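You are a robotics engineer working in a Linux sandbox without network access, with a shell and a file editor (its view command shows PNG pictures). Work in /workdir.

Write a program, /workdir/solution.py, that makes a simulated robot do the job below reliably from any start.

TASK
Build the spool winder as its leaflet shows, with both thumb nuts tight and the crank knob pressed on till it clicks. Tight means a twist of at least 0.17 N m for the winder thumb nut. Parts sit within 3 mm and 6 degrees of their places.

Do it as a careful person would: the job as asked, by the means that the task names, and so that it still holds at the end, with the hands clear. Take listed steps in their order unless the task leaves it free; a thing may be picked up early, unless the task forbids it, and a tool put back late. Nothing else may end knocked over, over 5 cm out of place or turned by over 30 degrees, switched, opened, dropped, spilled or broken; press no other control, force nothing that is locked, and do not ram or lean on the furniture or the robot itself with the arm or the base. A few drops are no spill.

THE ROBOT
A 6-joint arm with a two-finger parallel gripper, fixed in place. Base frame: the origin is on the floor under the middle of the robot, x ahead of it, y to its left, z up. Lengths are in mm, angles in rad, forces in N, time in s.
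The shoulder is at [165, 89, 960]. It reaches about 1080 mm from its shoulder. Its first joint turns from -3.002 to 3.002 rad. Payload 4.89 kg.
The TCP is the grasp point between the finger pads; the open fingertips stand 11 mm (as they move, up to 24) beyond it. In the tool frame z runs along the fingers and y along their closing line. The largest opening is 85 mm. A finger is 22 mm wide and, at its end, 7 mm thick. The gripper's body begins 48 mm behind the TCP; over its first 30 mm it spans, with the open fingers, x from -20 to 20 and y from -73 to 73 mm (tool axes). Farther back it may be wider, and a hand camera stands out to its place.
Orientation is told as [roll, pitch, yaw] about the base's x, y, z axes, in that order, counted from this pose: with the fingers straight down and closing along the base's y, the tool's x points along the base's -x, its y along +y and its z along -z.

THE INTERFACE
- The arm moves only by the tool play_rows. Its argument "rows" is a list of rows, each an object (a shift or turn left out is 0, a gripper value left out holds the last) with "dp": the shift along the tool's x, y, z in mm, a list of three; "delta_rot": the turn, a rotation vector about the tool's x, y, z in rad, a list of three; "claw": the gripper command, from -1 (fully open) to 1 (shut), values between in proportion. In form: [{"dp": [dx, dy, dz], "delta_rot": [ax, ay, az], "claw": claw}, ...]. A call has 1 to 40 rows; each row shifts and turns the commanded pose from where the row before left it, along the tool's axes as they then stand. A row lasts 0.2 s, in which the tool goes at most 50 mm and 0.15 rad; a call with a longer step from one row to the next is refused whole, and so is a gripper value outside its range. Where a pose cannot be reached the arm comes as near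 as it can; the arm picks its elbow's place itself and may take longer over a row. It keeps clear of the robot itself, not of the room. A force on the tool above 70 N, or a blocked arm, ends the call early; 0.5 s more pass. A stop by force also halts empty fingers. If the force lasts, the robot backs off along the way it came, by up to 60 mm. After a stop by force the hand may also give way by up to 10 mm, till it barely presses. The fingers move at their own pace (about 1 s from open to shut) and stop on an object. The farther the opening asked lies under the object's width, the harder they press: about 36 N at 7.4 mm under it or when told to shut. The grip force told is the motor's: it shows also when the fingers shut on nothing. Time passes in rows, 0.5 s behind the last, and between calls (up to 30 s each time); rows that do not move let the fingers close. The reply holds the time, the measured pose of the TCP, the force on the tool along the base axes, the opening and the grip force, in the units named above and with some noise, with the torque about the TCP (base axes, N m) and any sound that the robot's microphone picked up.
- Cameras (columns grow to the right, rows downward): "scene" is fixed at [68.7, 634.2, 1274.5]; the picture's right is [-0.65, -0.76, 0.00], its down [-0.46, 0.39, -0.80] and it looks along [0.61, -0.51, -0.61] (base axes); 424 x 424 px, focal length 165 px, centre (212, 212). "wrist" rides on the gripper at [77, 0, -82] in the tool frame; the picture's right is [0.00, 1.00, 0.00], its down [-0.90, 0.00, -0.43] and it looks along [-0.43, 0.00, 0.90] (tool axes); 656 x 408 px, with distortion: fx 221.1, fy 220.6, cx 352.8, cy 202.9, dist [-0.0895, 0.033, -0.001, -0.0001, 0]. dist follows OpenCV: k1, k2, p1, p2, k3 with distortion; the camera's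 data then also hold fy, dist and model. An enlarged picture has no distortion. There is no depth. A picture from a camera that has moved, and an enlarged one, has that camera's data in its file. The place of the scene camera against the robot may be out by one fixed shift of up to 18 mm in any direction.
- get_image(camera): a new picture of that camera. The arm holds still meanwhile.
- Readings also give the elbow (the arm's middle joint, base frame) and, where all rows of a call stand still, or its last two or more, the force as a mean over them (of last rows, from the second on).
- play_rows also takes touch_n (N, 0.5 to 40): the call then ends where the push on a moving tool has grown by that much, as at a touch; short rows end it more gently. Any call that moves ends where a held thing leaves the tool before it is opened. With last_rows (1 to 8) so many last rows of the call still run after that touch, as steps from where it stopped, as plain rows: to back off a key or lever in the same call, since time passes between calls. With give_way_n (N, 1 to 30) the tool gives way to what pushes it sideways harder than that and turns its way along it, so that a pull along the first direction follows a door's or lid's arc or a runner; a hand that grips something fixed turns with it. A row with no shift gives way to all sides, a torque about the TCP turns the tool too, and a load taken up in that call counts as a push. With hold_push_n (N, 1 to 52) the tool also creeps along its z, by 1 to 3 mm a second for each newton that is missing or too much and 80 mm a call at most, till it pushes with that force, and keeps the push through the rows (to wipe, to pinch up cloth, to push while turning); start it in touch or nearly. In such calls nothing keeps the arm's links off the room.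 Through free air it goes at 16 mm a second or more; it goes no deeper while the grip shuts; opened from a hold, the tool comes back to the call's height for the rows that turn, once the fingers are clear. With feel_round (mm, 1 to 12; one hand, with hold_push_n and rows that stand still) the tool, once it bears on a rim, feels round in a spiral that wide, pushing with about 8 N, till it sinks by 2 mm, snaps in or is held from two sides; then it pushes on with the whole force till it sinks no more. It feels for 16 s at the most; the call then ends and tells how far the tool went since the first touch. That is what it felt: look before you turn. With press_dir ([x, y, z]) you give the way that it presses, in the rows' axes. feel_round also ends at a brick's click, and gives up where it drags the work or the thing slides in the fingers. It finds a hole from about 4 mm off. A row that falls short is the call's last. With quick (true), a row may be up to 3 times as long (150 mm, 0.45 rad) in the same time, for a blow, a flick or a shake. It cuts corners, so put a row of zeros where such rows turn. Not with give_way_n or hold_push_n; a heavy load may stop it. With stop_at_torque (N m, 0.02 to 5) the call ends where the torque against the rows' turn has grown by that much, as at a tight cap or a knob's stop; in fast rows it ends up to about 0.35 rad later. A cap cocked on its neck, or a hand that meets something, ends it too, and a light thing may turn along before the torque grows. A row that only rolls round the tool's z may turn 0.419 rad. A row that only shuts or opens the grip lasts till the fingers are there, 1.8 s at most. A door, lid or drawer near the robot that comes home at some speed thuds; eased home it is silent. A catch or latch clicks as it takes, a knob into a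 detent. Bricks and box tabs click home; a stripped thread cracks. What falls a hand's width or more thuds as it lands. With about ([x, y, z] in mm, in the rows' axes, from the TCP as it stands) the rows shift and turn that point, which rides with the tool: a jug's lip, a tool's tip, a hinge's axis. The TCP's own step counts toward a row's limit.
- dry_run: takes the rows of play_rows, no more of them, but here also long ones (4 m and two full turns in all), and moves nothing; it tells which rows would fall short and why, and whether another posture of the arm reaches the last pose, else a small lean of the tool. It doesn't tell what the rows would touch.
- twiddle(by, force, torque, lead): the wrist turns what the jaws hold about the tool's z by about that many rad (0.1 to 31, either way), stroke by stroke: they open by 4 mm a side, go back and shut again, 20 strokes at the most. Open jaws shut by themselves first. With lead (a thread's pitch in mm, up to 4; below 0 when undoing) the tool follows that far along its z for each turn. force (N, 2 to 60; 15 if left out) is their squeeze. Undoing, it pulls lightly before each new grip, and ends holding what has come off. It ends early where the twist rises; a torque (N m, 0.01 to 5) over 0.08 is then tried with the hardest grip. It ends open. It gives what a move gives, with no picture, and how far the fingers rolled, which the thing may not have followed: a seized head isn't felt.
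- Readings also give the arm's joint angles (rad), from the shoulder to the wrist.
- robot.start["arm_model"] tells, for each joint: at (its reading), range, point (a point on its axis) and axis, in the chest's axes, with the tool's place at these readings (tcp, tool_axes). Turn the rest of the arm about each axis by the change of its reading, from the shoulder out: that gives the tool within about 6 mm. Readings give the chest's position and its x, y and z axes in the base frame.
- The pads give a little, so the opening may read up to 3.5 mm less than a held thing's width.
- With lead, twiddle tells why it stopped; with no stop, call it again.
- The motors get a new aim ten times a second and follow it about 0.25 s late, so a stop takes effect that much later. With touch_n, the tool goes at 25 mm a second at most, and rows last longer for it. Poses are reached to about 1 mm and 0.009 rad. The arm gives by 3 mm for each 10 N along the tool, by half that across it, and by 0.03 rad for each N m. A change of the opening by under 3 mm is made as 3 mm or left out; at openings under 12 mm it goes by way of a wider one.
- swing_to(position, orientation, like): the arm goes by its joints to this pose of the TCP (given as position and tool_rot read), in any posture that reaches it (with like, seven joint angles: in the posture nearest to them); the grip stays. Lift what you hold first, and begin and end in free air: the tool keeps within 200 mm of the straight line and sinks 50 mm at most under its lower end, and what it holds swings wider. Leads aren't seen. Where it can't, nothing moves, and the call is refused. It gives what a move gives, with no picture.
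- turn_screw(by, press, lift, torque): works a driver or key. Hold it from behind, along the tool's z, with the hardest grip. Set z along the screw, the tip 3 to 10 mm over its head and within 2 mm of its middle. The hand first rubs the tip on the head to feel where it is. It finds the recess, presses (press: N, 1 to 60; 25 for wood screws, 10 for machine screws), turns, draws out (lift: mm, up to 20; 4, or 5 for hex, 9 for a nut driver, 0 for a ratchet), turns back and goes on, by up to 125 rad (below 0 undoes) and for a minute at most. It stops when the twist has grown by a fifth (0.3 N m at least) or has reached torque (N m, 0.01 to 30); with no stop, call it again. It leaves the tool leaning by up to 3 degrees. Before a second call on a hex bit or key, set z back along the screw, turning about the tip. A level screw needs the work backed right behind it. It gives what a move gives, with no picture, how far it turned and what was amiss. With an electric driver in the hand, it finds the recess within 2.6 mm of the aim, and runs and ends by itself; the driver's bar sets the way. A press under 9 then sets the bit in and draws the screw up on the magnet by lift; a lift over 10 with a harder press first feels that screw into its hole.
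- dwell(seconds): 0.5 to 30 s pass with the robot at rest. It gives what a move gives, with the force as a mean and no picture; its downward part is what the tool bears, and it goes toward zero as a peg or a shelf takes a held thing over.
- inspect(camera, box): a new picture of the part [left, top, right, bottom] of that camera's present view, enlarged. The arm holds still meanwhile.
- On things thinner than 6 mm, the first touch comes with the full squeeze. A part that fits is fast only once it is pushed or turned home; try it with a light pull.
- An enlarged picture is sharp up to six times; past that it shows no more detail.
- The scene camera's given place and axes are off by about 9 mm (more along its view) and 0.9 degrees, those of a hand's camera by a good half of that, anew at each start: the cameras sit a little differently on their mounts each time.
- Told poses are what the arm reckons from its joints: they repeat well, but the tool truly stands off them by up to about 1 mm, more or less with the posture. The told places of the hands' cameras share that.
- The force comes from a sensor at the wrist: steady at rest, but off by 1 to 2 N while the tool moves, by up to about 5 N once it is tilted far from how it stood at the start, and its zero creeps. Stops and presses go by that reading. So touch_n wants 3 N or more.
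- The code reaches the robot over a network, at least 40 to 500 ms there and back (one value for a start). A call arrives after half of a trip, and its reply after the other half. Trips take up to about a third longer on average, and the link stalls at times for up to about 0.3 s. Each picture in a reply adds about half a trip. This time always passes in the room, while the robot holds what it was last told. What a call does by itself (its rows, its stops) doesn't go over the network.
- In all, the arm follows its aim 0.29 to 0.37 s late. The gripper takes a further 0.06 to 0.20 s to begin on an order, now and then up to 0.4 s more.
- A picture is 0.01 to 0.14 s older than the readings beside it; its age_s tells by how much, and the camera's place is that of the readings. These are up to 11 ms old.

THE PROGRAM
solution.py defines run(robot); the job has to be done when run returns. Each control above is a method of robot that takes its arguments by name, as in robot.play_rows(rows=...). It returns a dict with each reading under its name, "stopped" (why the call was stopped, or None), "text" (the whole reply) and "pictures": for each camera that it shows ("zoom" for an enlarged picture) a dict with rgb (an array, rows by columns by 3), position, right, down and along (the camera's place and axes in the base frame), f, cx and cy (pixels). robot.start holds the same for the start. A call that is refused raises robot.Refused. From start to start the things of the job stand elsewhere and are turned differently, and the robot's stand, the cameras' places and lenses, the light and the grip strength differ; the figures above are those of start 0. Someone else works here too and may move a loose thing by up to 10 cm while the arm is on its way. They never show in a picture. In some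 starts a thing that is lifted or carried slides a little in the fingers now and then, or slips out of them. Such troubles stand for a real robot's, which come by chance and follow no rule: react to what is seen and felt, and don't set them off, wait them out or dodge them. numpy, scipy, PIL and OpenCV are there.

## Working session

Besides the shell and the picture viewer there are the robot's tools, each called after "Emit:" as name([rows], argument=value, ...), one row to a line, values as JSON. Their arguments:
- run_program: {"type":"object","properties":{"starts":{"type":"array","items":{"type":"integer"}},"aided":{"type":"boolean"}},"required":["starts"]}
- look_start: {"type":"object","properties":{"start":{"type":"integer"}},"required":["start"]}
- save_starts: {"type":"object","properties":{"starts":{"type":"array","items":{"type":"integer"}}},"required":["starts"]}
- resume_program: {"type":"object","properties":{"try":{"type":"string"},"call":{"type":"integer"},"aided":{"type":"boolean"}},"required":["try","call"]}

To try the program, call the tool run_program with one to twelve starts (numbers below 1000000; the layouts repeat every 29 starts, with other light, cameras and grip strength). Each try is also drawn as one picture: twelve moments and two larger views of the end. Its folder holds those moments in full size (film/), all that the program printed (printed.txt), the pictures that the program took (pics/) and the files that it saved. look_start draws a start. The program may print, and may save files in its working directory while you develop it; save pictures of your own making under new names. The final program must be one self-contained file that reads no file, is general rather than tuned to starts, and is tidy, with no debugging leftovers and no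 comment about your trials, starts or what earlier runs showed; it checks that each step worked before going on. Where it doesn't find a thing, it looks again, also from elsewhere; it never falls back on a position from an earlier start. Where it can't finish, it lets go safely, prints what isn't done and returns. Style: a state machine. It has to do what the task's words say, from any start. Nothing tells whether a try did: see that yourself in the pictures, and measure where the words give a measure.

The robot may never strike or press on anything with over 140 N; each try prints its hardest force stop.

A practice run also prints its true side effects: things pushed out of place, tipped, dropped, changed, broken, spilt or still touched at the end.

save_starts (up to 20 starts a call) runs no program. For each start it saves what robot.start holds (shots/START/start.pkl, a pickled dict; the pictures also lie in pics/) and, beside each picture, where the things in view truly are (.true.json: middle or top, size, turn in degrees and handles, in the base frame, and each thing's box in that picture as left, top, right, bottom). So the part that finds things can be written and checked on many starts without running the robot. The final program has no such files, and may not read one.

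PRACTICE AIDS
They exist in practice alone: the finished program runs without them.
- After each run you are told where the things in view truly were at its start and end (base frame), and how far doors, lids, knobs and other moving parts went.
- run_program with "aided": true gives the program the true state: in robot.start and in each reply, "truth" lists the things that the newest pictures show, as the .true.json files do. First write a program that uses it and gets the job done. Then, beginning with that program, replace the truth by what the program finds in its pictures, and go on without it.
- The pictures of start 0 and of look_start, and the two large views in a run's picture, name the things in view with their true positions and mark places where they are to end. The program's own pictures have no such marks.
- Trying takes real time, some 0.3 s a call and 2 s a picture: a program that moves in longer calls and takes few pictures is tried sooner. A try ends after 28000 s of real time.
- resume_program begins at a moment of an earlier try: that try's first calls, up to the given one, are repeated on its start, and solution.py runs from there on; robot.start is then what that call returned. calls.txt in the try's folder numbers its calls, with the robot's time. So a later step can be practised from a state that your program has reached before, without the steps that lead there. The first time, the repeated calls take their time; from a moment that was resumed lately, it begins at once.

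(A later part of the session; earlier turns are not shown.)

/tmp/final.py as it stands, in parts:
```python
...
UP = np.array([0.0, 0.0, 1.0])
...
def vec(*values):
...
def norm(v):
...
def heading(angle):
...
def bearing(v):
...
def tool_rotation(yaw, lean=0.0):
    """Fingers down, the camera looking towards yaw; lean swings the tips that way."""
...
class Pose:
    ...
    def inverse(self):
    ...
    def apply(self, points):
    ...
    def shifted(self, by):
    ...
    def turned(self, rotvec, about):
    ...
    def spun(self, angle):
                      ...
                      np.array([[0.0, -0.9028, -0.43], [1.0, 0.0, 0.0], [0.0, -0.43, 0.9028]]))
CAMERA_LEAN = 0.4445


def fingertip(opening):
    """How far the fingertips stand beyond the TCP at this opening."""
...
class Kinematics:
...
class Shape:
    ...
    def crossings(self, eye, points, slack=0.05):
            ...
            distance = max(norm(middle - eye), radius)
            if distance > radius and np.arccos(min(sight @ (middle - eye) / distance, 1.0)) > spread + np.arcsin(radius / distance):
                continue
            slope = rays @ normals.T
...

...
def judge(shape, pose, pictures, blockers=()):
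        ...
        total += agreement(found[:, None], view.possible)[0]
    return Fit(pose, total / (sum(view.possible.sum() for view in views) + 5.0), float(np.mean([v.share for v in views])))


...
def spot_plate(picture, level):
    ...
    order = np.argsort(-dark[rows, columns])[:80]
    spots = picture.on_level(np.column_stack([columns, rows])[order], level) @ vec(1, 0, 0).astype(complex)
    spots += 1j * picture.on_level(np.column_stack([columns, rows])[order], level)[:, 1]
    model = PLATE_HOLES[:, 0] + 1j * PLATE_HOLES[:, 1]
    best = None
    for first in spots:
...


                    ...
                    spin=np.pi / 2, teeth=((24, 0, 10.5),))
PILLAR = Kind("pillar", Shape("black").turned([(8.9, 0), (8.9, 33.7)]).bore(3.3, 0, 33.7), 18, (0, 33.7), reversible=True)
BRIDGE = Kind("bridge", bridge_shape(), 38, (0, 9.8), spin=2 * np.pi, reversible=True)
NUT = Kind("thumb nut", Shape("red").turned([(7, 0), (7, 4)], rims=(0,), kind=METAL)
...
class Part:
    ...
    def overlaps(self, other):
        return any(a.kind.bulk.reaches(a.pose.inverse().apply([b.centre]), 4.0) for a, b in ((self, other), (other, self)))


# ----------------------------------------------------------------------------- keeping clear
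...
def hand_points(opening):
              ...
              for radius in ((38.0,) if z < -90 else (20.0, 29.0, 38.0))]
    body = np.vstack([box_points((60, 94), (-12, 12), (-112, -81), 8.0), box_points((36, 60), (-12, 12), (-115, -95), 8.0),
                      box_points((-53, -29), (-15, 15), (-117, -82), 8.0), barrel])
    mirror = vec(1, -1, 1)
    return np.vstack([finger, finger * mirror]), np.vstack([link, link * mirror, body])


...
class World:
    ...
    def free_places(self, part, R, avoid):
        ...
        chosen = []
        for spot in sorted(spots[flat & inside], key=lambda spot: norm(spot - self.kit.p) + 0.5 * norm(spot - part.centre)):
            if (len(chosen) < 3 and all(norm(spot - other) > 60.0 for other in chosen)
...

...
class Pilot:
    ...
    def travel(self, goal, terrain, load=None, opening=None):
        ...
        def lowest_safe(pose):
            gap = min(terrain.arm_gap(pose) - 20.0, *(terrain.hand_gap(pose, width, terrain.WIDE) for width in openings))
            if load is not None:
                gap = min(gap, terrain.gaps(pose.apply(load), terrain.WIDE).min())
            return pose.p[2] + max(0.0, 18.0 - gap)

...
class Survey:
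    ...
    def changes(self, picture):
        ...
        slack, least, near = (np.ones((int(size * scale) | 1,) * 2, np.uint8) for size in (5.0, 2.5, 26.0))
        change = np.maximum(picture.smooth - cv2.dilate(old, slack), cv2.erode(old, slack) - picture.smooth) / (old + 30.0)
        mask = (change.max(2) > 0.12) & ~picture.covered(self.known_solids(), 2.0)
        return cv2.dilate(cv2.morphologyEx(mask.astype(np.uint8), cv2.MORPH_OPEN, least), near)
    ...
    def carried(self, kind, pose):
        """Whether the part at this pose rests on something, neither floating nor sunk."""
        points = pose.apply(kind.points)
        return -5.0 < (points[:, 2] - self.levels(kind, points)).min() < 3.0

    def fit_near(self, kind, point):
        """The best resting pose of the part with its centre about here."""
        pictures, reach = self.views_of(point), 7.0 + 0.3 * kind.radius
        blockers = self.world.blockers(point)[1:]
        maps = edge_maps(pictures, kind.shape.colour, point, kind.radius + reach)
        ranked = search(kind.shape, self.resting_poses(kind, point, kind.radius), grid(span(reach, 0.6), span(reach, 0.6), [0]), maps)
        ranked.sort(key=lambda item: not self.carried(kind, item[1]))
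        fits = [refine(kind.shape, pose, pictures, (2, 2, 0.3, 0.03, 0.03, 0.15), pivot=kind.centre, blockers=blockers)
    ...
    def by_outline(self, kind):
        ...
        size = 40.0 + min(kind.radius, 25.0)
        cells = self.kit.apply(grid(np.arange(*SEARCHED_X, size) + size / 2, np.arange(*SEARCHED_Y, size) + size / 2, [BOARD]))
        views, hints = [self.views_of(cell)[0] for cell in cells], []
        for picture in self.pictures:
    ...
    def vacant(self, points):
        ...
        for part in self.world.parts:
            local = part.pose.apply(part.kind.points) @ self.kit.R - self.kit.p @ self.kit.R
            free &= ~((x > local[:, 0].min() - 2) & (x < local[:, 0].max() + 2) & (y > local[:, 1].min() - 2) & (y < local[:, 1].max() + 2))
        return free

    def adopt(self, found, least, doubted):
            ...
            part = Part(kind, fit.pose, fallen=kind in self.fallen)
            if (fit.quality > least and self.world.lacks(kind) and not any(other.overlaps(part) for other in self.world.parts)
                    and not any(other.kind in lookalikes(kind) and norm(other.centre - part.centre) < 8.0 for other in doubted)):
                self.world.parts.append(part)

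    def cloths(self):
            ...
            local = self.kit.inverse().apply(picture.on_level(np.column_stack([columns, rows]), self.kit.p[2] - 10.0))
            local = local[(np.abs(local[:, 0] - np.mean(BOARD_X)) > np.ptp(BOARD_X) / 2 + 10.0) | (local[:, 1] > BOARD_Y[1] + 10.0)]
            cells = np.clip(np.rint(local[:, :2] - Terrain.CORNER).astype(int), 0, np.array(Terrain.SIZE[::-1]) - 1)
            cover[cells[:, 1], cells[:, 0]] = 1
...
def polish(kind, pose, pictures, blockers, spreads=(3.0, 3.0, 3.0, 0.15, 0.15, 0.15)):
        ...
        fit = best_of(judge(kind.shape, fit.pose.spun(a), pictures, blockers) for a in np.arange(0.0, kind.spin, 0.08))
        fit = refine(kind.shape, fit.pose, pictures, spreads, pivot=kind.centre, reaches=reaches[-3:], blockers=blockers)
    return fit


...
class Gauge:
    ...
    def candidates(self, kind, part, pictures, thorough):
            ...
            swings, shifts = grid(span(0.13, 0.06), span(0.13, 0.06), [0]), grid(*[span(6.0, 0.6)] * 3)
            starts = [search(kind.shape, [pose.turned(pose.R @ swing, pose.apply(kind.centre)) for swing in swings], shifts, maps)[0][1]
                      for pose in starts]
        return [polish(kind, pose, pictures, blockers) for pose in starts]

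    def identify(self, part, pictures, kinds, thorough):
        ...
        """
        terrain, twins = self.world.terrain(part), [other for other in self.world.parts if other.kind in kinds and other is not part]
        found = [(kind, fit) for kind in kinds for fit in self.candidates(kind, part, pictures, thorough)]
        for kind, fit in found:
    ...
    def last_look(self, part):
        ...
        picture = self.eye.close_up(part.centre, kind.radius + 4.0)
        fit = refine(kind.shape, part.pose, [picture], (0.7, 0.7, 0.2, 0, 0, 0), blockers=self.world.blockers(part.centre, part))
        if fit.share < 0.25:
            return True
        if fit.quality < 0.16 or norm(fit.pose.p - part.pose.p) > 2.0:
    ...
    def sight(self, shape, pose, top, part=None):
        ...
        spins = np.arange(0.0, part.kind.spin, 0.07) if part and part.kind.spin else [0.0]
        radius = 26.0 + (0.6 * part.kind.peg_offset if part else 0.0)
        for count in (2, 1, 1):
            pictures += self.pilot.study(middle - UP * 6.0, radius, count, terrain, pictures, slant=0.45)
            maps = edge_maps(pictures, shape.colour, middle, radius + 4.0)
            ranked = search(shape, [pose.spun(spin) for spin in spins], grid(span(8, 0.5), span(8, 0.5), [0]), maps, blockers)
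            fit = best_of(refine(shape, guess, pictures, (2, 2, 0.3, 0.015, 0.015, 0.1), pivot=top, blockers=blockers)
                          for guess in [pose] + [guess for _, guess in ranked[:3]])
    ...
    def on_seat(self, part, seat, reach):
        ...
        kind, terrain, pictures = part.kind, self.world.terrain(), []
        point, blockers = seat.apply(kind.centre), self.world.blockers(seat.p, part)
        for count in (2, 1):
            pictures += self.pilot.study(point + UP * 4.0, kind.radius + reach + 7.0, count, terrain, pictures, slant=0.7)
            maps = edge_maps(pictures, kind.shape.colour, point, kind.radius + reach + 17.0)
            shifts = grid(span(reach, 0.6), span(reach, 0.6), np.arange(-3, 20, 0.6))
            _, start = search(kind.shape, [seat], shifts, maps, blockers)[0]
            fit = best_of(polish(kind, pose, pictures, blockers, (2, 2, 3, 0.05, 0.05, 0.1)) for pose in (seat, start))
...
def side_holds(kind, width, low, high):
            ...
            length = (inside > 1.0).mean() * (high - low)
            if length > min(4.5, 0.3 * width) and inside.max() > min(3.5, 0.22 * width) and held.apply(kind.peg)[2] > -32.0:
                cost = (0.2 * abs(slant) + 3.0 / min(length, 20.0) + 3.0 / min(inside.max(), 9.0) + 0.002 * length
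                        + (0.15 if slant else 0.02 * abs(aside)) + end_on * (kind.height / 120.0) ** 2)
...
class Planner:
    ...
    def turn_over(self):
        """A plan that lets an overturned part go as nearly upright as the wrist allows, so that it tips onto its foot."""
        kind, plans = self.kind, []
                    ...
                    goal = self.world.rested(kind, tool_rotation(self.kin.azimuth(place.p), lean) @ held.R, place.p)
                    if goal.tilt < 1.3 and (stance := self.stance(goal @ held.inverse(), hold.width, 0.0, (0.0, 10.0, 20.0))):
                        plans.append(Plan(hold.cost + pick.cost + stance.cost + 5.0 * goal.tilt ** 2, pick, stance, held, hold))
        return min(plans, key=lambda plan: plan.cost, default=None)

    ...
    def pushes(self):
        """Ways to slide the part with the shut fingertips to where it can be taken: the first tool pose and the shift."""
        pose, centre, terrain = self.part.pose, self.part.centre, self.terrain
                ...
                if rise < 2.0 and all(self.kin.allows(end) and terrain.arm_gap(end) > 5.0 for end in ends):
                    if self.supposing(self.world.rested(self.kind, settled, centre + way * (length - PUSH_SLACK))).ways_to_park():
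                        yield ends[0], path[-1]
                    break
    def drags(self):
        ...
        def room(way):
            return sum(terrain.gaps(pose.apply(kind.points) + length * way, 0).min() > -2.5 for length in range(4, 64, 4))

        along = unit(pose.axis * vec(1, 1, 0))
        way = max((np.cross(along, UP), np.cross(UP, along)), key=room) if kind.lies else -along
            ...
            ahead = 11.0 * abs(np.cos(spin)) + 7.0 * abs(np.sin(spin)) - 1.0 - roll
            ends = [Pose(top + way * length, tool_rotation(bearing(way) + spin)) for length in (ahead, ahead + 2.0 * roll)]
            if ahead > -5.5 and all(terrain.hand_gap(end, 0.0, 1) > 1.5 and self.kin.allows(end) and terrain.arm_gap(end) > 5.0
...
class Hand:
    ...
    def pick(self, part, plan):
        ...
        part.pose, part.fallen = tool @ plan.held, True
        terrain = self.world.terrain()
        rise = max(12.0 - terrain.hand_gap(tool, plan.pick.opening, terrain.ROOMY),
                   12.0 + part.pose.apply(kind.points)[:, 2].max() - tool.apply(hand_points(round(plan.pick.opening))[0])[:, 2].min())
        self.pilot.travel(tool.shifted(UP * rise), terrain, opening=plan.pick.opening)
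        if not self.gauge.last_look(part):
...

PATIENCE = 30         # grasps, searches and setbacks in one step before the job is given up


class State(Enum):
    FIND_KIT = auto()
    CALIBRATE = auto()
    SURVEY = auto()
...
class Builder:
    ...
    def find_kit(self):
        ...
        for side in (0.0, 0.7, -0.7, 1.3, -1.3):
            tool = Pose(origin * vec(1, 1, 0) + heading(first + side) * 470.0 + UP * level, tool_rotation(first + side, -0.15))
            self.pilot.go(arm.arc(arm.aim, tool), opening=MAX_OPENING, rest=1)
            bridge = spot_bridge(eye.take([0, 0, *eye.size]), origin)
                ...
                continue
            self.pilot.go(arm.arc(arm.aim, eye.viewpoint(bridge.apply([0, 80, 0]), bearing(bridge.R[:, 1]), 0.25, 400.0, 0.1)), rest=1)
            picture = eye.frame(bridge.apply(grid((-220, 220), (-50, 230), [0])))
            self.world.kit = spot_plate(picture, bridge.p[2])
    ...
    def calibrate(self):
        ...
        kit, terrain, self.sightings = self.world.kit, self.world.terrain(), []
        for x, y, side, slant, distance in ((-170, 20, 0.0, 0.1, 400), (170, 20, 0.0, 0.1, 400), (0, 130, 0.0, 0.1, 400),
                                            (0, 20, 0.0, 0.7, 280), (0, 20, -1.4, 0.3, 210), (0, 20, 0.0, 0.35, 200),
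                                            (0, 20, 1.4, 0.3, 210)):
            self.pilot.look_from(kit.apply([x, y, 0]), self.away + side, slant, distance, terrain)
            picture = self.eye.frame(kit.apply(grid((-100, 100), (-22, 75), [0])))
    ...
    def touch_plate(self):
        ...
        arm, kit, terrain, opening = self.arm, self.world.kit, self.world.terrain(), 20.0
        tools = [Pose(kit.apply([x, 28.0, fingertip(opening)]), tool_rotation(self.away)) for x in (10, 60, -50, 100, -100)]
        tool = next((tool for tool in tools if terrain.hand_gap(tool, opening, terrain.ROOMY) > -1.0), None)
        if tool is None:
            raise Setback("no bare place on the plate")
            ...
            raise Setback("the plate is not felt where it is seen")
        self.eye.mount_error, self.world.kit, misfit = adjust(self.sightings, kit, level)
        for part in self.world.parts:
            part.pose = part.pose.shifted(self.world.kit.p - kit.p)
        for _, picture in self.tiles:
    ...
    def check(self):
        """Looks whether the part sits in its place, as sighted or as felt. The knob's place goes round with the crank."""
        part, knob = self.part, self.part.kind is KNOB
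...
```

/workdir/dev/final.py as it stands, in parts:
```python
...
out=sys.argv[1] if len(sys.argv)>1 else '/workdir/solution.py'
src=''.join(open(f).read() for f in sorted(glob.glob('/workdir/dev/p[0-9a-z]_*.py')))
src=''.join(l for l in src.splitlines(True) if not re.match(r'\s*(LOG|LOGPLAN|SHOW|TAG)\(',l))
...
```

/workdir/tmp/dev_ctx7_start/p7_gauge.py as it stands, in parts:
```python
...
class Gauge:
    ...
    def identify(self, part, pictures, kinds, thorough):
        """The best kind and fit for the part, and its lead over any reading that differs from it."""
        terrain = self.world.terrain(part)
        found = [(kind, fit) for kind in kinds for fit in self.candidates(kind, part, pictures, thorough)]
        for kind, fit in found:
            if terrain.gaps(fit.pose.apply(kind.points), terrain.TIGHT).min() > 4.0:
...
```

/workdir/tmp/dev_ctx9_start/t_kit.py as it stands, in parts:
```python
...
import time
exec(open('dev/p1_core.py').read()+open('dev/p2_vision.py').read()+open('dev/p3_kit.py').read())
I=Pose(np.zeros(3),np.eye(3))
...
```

```bash
cd /workdir; cat > /tmp/e.py <<'EOF'
import sys; sys.path.insert(0,'/workdir/dev')
from sub import *
sub('p1_core.py','CAMERA_LEAN = 0.4445\n','')
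f='p2_vision.py'
sub(f,'''            if distance > radius and np.arccos(min(sight @ (middle - eye) / distance, 1.0)) > spread + np.arcsin(radius / distance):
''','''            off_sight = np.arccos(np.clip(sight @ (middle - eye) / distance, -1.0, 1.0))
            if distance > radius and off_sight > spread + np.arcsin(radius / distance):
''')
sub(f,'''    return Fit(pose, total / (sum(view.possible.sum() for view in views) + 5.0), float(np.mean([v.share for v in views])))
''','''    possible = sum(view.possible.sum() for view in views) + 5.0
    return Fit(pose, total / possible, float(np.mean([view.share for view in views])))
''')
f='p3_kit.py'
sub(f,'''    spots = picture.on_level(np.column_stack([columns, rows])[order], level) @ vec(1, 0, 0).astype(complex)
    spots += 1j * picture.on_level(np.column_stack([columns, rows])[order], level)[:, 1]
    model = PLATE_HOLES[:, 0] + 1j * PLATE_HOLES[:, 1]
''','''    as_complex = np.array([1.0, 1j, 0.0])
    spots = picture.on_level(np.column_stack([columns, rows])[order], level) @ as_complex
    model = PLATE_HOLES @ as_complex
''')
f='p4_parts.py'
sub(f,'''.bore(3.3, 0, 33.7), 18, (0, 33.7), reversible=True)''','''.bore(3.3, 0, 33.7), 18, (0, 33.7),
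              reversible=True)''')
sub(f,'''        return any(a.kind.bulk.reaches(a.pose.inverse().apply([b.centre]), 4.0) for a, b in ((self, other), (other, self)))
''','''        return any(a.kind.bulk.reaches(a.pose.inverse().apply([b.centre]), 4.0)
                   for a, b in ((self, other), (other, self)))
''')
f='p5_world.py'
sub(f,'''    body = np.vstack([box_points((60, 94), (-12, 12), (-112, -81), 8.0), box_points((36, 60), (-12, 12), (-115, -95), 8.0),
''','''    body = np.vstack([box_points((60, 94), (-12, 12), (-112, -81), 8.0),
                      box_points((36, 60), (-12, 12), (-115, -95), 8.0),
''')
sub(f,'''key=lambda spot: norm(spot - self.kit.p) + 0.5 * norm(spot - part.centre)):''','''key=lambda at: norm(at - self.kit.p) + 0.5 * norm(at - part.centre)):''')
sub(f,'''            gap = min(terrain.arm_gap(pose) - 20.0, *(terrain.hand_gap(pose, width, terrain.WIDE) for width in openings))
''','''            gap = min(terrain.arm_gap(pose) - 20.0,
                      *(terrain.hand_gap(pose, width, terrain.WIDE) for width in openings))
''')
f='p6_find.py'
sub(f,'''        change = np.maximum(picture.smooth - cv2.dilate(old, slack), cv2.erode(old, slack) - picture.smooth) / (old + 30.0)
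        mask = (change.max(2) > 0.12) &''','''        change = np.maximum(picture.smooth - cv2.dilate(old, slack), cv2.erode(old, slack) - picture.smooth)
        mask = ((change / (old + 30.0)).max(2) > 0.12) &''')
sub(f,'''        ranked = search(kind.shape, self.resting_poses(kind, point, kind.radius), grid(span(reach, 0.6), span(reach, 0.6), [0]), maps)
''','''        shifts = grid(span(reach, 0.6), span(reach, 0.6), [0])
        ranked = search(kind.shape, self.resting_poses(kind, point, kind.radius), shifts, maps)
''')
sub(f,'''        cells = self.kit.apply(grid(np.arange(*SEARCHED_X, size) + size / 2, np.arange(*SEARCHED_Y, size) + size / 2, [BOARD]))
''','''        xs, ys = (np.arange(*limits, size) + size / 2 for limits in (SEARCHED_X, SEARCHED_Y))
        cells = self.kit.apply(grid(xs, ys, [BOARD]))
''')
sub(f,'''            local = part.pose.apply(part.kind.points) @ self.kit.R - self.kit.p @ self.kit.R
            free &= ~((x > local[:, 0].min() - 2) & (x < local[:, 0].max() + 2) & (y > local[:, 1].min() - 2) & (y < local[:, 1].max() + 2))
''','''            local = (self.kit.inverse() @ part.pose).apply(part.kind.points)
            low, high = local.min(0) - 2.0, local.max(0) + 2.0
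            free &= ~((x > low[0]) & (x < high[0]) & (y > low[1]) & (y < high[1]))
''')
sub(f,'''            if (fit.quality > least and self.world.lacks(kind) and not any(other.overlaps(part) for other in self.world.parts)
                    and not any(other.kind in lookalikes(kind) and norm(other.centre - part.centre) < 8.0 for other in doubted)):
''','''            refuted = any(other.kind in lookalikes(kind) and norm(other.centre - part.centre) < 8.0
                          for other in doubted)
            if (fit.quality > least and self.world.lacks(kind) and not refuted
                    and not any(other.overlaps(part) for other in self.world.parts)):
''')
sub(f,'''            local = local[(np.abs(local[:, 0] - np.mean(BOARD_X)) > np.ptp(BOARD_X) / 2 + 10.0) | (local[:, 1] > BOARD_Y[1] + 10.0)]
''','''            beside = np.abs(local[:, 0] - np.mean(BOARD_X)) > np.ptp(BOARD_X) / 2 + 10.0
            local = local[beside | (local[:, 1] > BOARD_Y[1] + 10.0)]
''')
f='p7_gauge.py'
sub(f,'''        fit = refine(kind.shape, fit.pose, pictures, spreads, pivot=kind.centre, reaches=reaches[-3:], blockers=blockers)
''','''        fit = refine(kind.shape, fit.pose, pictures, spreads, pivot=kind.centre, reaches=reaches[-3:],
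                     blockers=blockers)
''')
sub(f,'''            starts = [search(kind.shape, [pose.turned(pose.R @ swing, pose.apply(kind.centre)) for swing in swings], shifts, maps)[0][1]
                      for pose in starts]
''','''            swung = [[pose.turned(pose.R @ swing, pose.apply(kind.centre)) for swing in swings] for pose in starts]
            starts = [search(kind.shape, poses, shifts, maps)[0][1] for poses in swung]
''')
sub(f,'''        terrain, twins = self.world.terrain(part), [other for other in self.world.parts if other.kind in kinds and other is not part]
''','''        terrain = self.world.terrain(part)
        twins = [other for other in self.world.parts if other.kind in kinds and other is not part]
''')
sub(f,'''        fit = refine(kind.shape, part.pose, [picture], (0.7, 0.7, 0.2, 0, 0, 0), blockers=self.world.blockers(part.centre, part))
''','''        fit = refine(kind.shape, part.pose, [picture], (0.7, 0.7, 0.2, 0, 0, 0),
                     blockers=self.world.blockers(part.centre, part))
''')
sub(f,'''            ranked = search(shape, [pose.spun(spin) for spin in spins], grid(span(8, 0.5), span(8, 0.5), [0]), maps, blockers)
''','''            ranked = search(shape, [pose.spun(spin) for spin in spins], shifts, maps, blockers)
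''')
sub(f,'''        radius = 26.0 + (0.6 * part.kind.peg_offset if part else 0.0)
''','''        radius, shifts = 26.0 + (0.6 * part.kind.peg_offset if part else 0.0), grid(span(8, 0.5), span(8, 0.5), [0])
''')
sub(f,'''            pictures += self.pilot.study(point + UP * 4.0, kind.radius + reach + 7.0, count, terrain, pictures, slant=0.7)
            maps = edge_maps(pictures, kind.shape.colour, point, kind.radius + reach + 17.0)
            shifts = grid(span(reach, 0.6), span(reach, 0.6), np.arange(-3, 20, 0.6))
''','''            pictures += self.pilot.study(point + UP * 4.0, radius, count, terrain, pictures, slant=0.7)
            maps = edge_maps(pictures, kind.shape.colour, point, radius + 10.0)
''')
sub(f,'''        point, blockers = seat.apply(kind.centre), self.world.blockers(seat.p, part)
''','''        point, blockers = seat.apply(kind.centre), self.world.blockers(seat.p, part)
        radius, shifts = kind.radius + reach + 7.0, grid(span(reach, 0.6), span(reach, 0.6), np.arange(-3, 20, 0.6))
''')
f='p8_grasp.py'
sub(f,'''            if length > min(4.5, 0.3 * width) and inside.max() > min(3.5, 0.22 * width) and held.apply(kind.peg)[2] > -32.0:
''','''            firm = length > min(4.5, 0.3 * width) and inside.max() > min(3.5, 0.22 * width)
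            if firm and held.apply(kind.peg)[2] > -32.0:
''')
sub(f,'''"""A plan that lets an overturned part go as nearly upright as the wrist allows, so that it tips onto its foot."""''','''"""A plan that lets an overturned part go as nearly upright as the wrist allows, to tip onto its foot."""''')
sub(f,'''                    if goal.tilt < 1.3 and (stance := self.stance(goal @ held.inverse(), hold.width, 0.0, (0.0, 10.0, 20.0))):
                        plans.append(Plan(hold.cost + pick.cost + stance.cost + 5.0 * goal.tilt ** 2, pick, stance, held, hold))
''','''                    stance = goal.tilt < 1.3 and self.stance(goal @ held.inverse(), hold.width, 0.0, (0.0, 10.0, 20.0))
                    if stance:
                        cost = hold.cost + pick.cost + stance.cost + 5.0 * goal.tilt ** 2
                        plans.append(Plan(cost, pick, stance, held, hold))
''')
sub(f,'''"""Ways to slide the part with the shut fingertips to where it can be taken: the first tool pose and the shift."""''','''"""Ways for the shut fingertips to slide the part to where it can be taken: the first pose and the shift."""''')
sub(f,'''                    if self.supposing(self.world.rested(self.kind, settled, centre + way * (length - PUSH_SLACK))).ways_to_park():
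''','''                    pushed = self.world.rested(self.kind, settled, centre + way * (length - PUSH_SLACK))
                    if self.supposing(pushed).ways_to_park():
''')
sub(f,'''            return sum(terrain.gaps(pose.apply(kind.points) + length * way, 0).min() > -2.5 for length in range(4, 64, 4))

''','''            points = pose.apply(kind.points)
            return sum(terrain.gaps(points + length * way, 0).min() > -2.5 for length in range(4, 64, 4))

        def clear(tool):
            return terrain.hand_gap(tool, 0.0, 1) > 1.5 and self.kin.allows(tool) and terrain.arm_gap(tool) > 5.0

''')
between(f,'''            ends = [Pose(top + way * length, tool_rotation(bearing(way) + spin))''',None,'''            first, shift = Pose(top + way * ahead, tool_rotation(bearing(way) + spin)), way * 2.0 * roll
            if ahead > -5.5 and clear(first) and clear(first.shifted(shift)):
                yield first, shift
''')
f='p9_hand.py'
sub(f,'''        terrain = self.world.terrain()
        rise = max(12.0 - terrain.hand_gap(tool, plan.pick.opening, terrain.ROOMY),
                   12.0 + part.pose.apply(kind.points)[:, 2].max() - tool.apply(hand_points(round(plan.pick.opening))[0])[:, 2].min())
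''','''        terrain, fingers = self.world.terrain(), tool.apply(hand_points(round(plan.pick.opening))[0])
        rise = 12.0 - min(terrain.hand_gap(tool, plan.pick.opening, terrain.ROOMY),
                          fingers[:, 2].min() - part.pose.apply(kind.points)[:, 2].max())
''')
f='pa_job.py'
sub(f,'''            tool = Pose(origin * vec(1, 1, 0) + heading(first + side) * 470.0 + UP * level, tool_rotation(first + side, -0.15))
''','''            tool = Pose(vec(*origin[:2], level) + heading(first + side) * 470.0, tool_rotation(first + side, -0.15))
''')
sub(f,'''            self.pilot.go(arm.arc(arm.aim, eye.viewpoint(bridge.apply([0, 80, 0]), bearing(bridge.R[:, 1]), 0.25, 400.0, 0.1)), rest=1)
''','''            tool = eye.viewpoint(bridge.apply([0, 80, 0]), bearing(bridge.R[:, 1]), 0.25, 400.0, 0.1)
            self.pilot.go(arm.arc(arm.aim, tool), rest=1)
''')
sub(f,'''        for x, y, side, slant, distance in ((-170, 20, 0.0, 0.1, 400), (170, 20, 0.0, 0.1, 400), (0, 130, 0.0, 0.1, 400),
                                            (0, 20, 0.0, 0.7, 280), (0, 20, -1.4, 0.3, 210), (0, 20, 0.0, 0.35, 200),
                                            (0, 20, 1.4, 0.3, 210)):
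''','''        for x, y, side, slant, distance in PLATE_VIEWS:
''')
sub(f,'''PATIENCE = 30         # grasps, searches and setbacks in one step before the job is given up
''','''PATIENCE = 30    # grasps, searches and setbacks in one step before the job is given up

# The views that calibrate the camera: the point looked at (kit frame), from which side, the slant and the distance.
PLATE_VIEWS = ((-170, 20, 0.0, 0.1, 400), (170, 20, 0.0, 0.1, 400), (0, 130, 0.0, 0.1, 400), (0, 20, 0.0, 0.7, 280),
               (0, 20, -1.4, 0.3, 210), (0, 20, 0.0, 0.35, 200), (0, 20, 1.4, 0.3, 210))
''')
sub(f,'''        tools = [Pose(kit.apply([x, 28.0, fingertip(opening)]), tool_rotation(self.away)) for x in (10, 60, -50, 100, -100)]
''','''        tools = [Pose(kit.apply([x, 28.0, fingertip(opening)]), tool_rotation(self.away))
                 for x in (10, 60, -50, 100, -100)]
''')
sub(f,'''        self.eye.mount_error, self.world.kit, misfit = adjust(self.sightings, kit, level)
        LOG("cal", self.eye.mount_error.p.round(2), self.world.kit.p.round(2), round(misfit, 3))
''','''        self.eye.mount_error, self.world.kit, _ = adjust(self.sightings, kit, level)
        LOG("cal", self.eye.mount_error.p.round(2), self.world.kit.p.round(2))
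''')
sub(f,'''"""Looks whether the part sits in its place, as sighted or as felt. The knob's place goes round with the crank."""''','''"""Looks whether the part sits in its place, as sighted or as felt. The knob's place turns with the crank."""''')
EOF
python3 /tmp/e.py; python3 dev/final.py; grep -nE '^.{121,}$' solution.py; OMP_NUM_THREADS=1 python3 dev/t_mem.py | cut -c1-600 | tail -n 2; git diff --no-index --stat tmp/dev_ctx9_start dev | tail -15
```

```text
2564 lines; 0 over 120
17.749630066 247.99609375
[('crank', [536.9, 750.9, 753.7]), ('crank gear', [129.4, 620.8, 778.8]), ('double gear', [3.6, 536.7, 765.2]), ('idler gear', [154.5, 454.8, 759.4]), ('spindle gear', [76.5, 433.5, 772.5]), ('thumb nut', [789.8, 401.3, 755.7]), ('thumb nut', [590.5, 519.6, 755.7]), ('guide roller', [688.5, 603.0, 756.7]), ('crank knob', [649.2, 787.1, 750.3]), ('pillar', [505.3, 408.5, 765.5]), ('pillar', [694.5, 656.1, 765.7]), ('spool hub', [648.4, 388.5, 779.8]), ('spacer', [517.6, 502.8, 754.5]), ('spacer', [653.6, 734.5, 745.6])]bash: git: command not found
```

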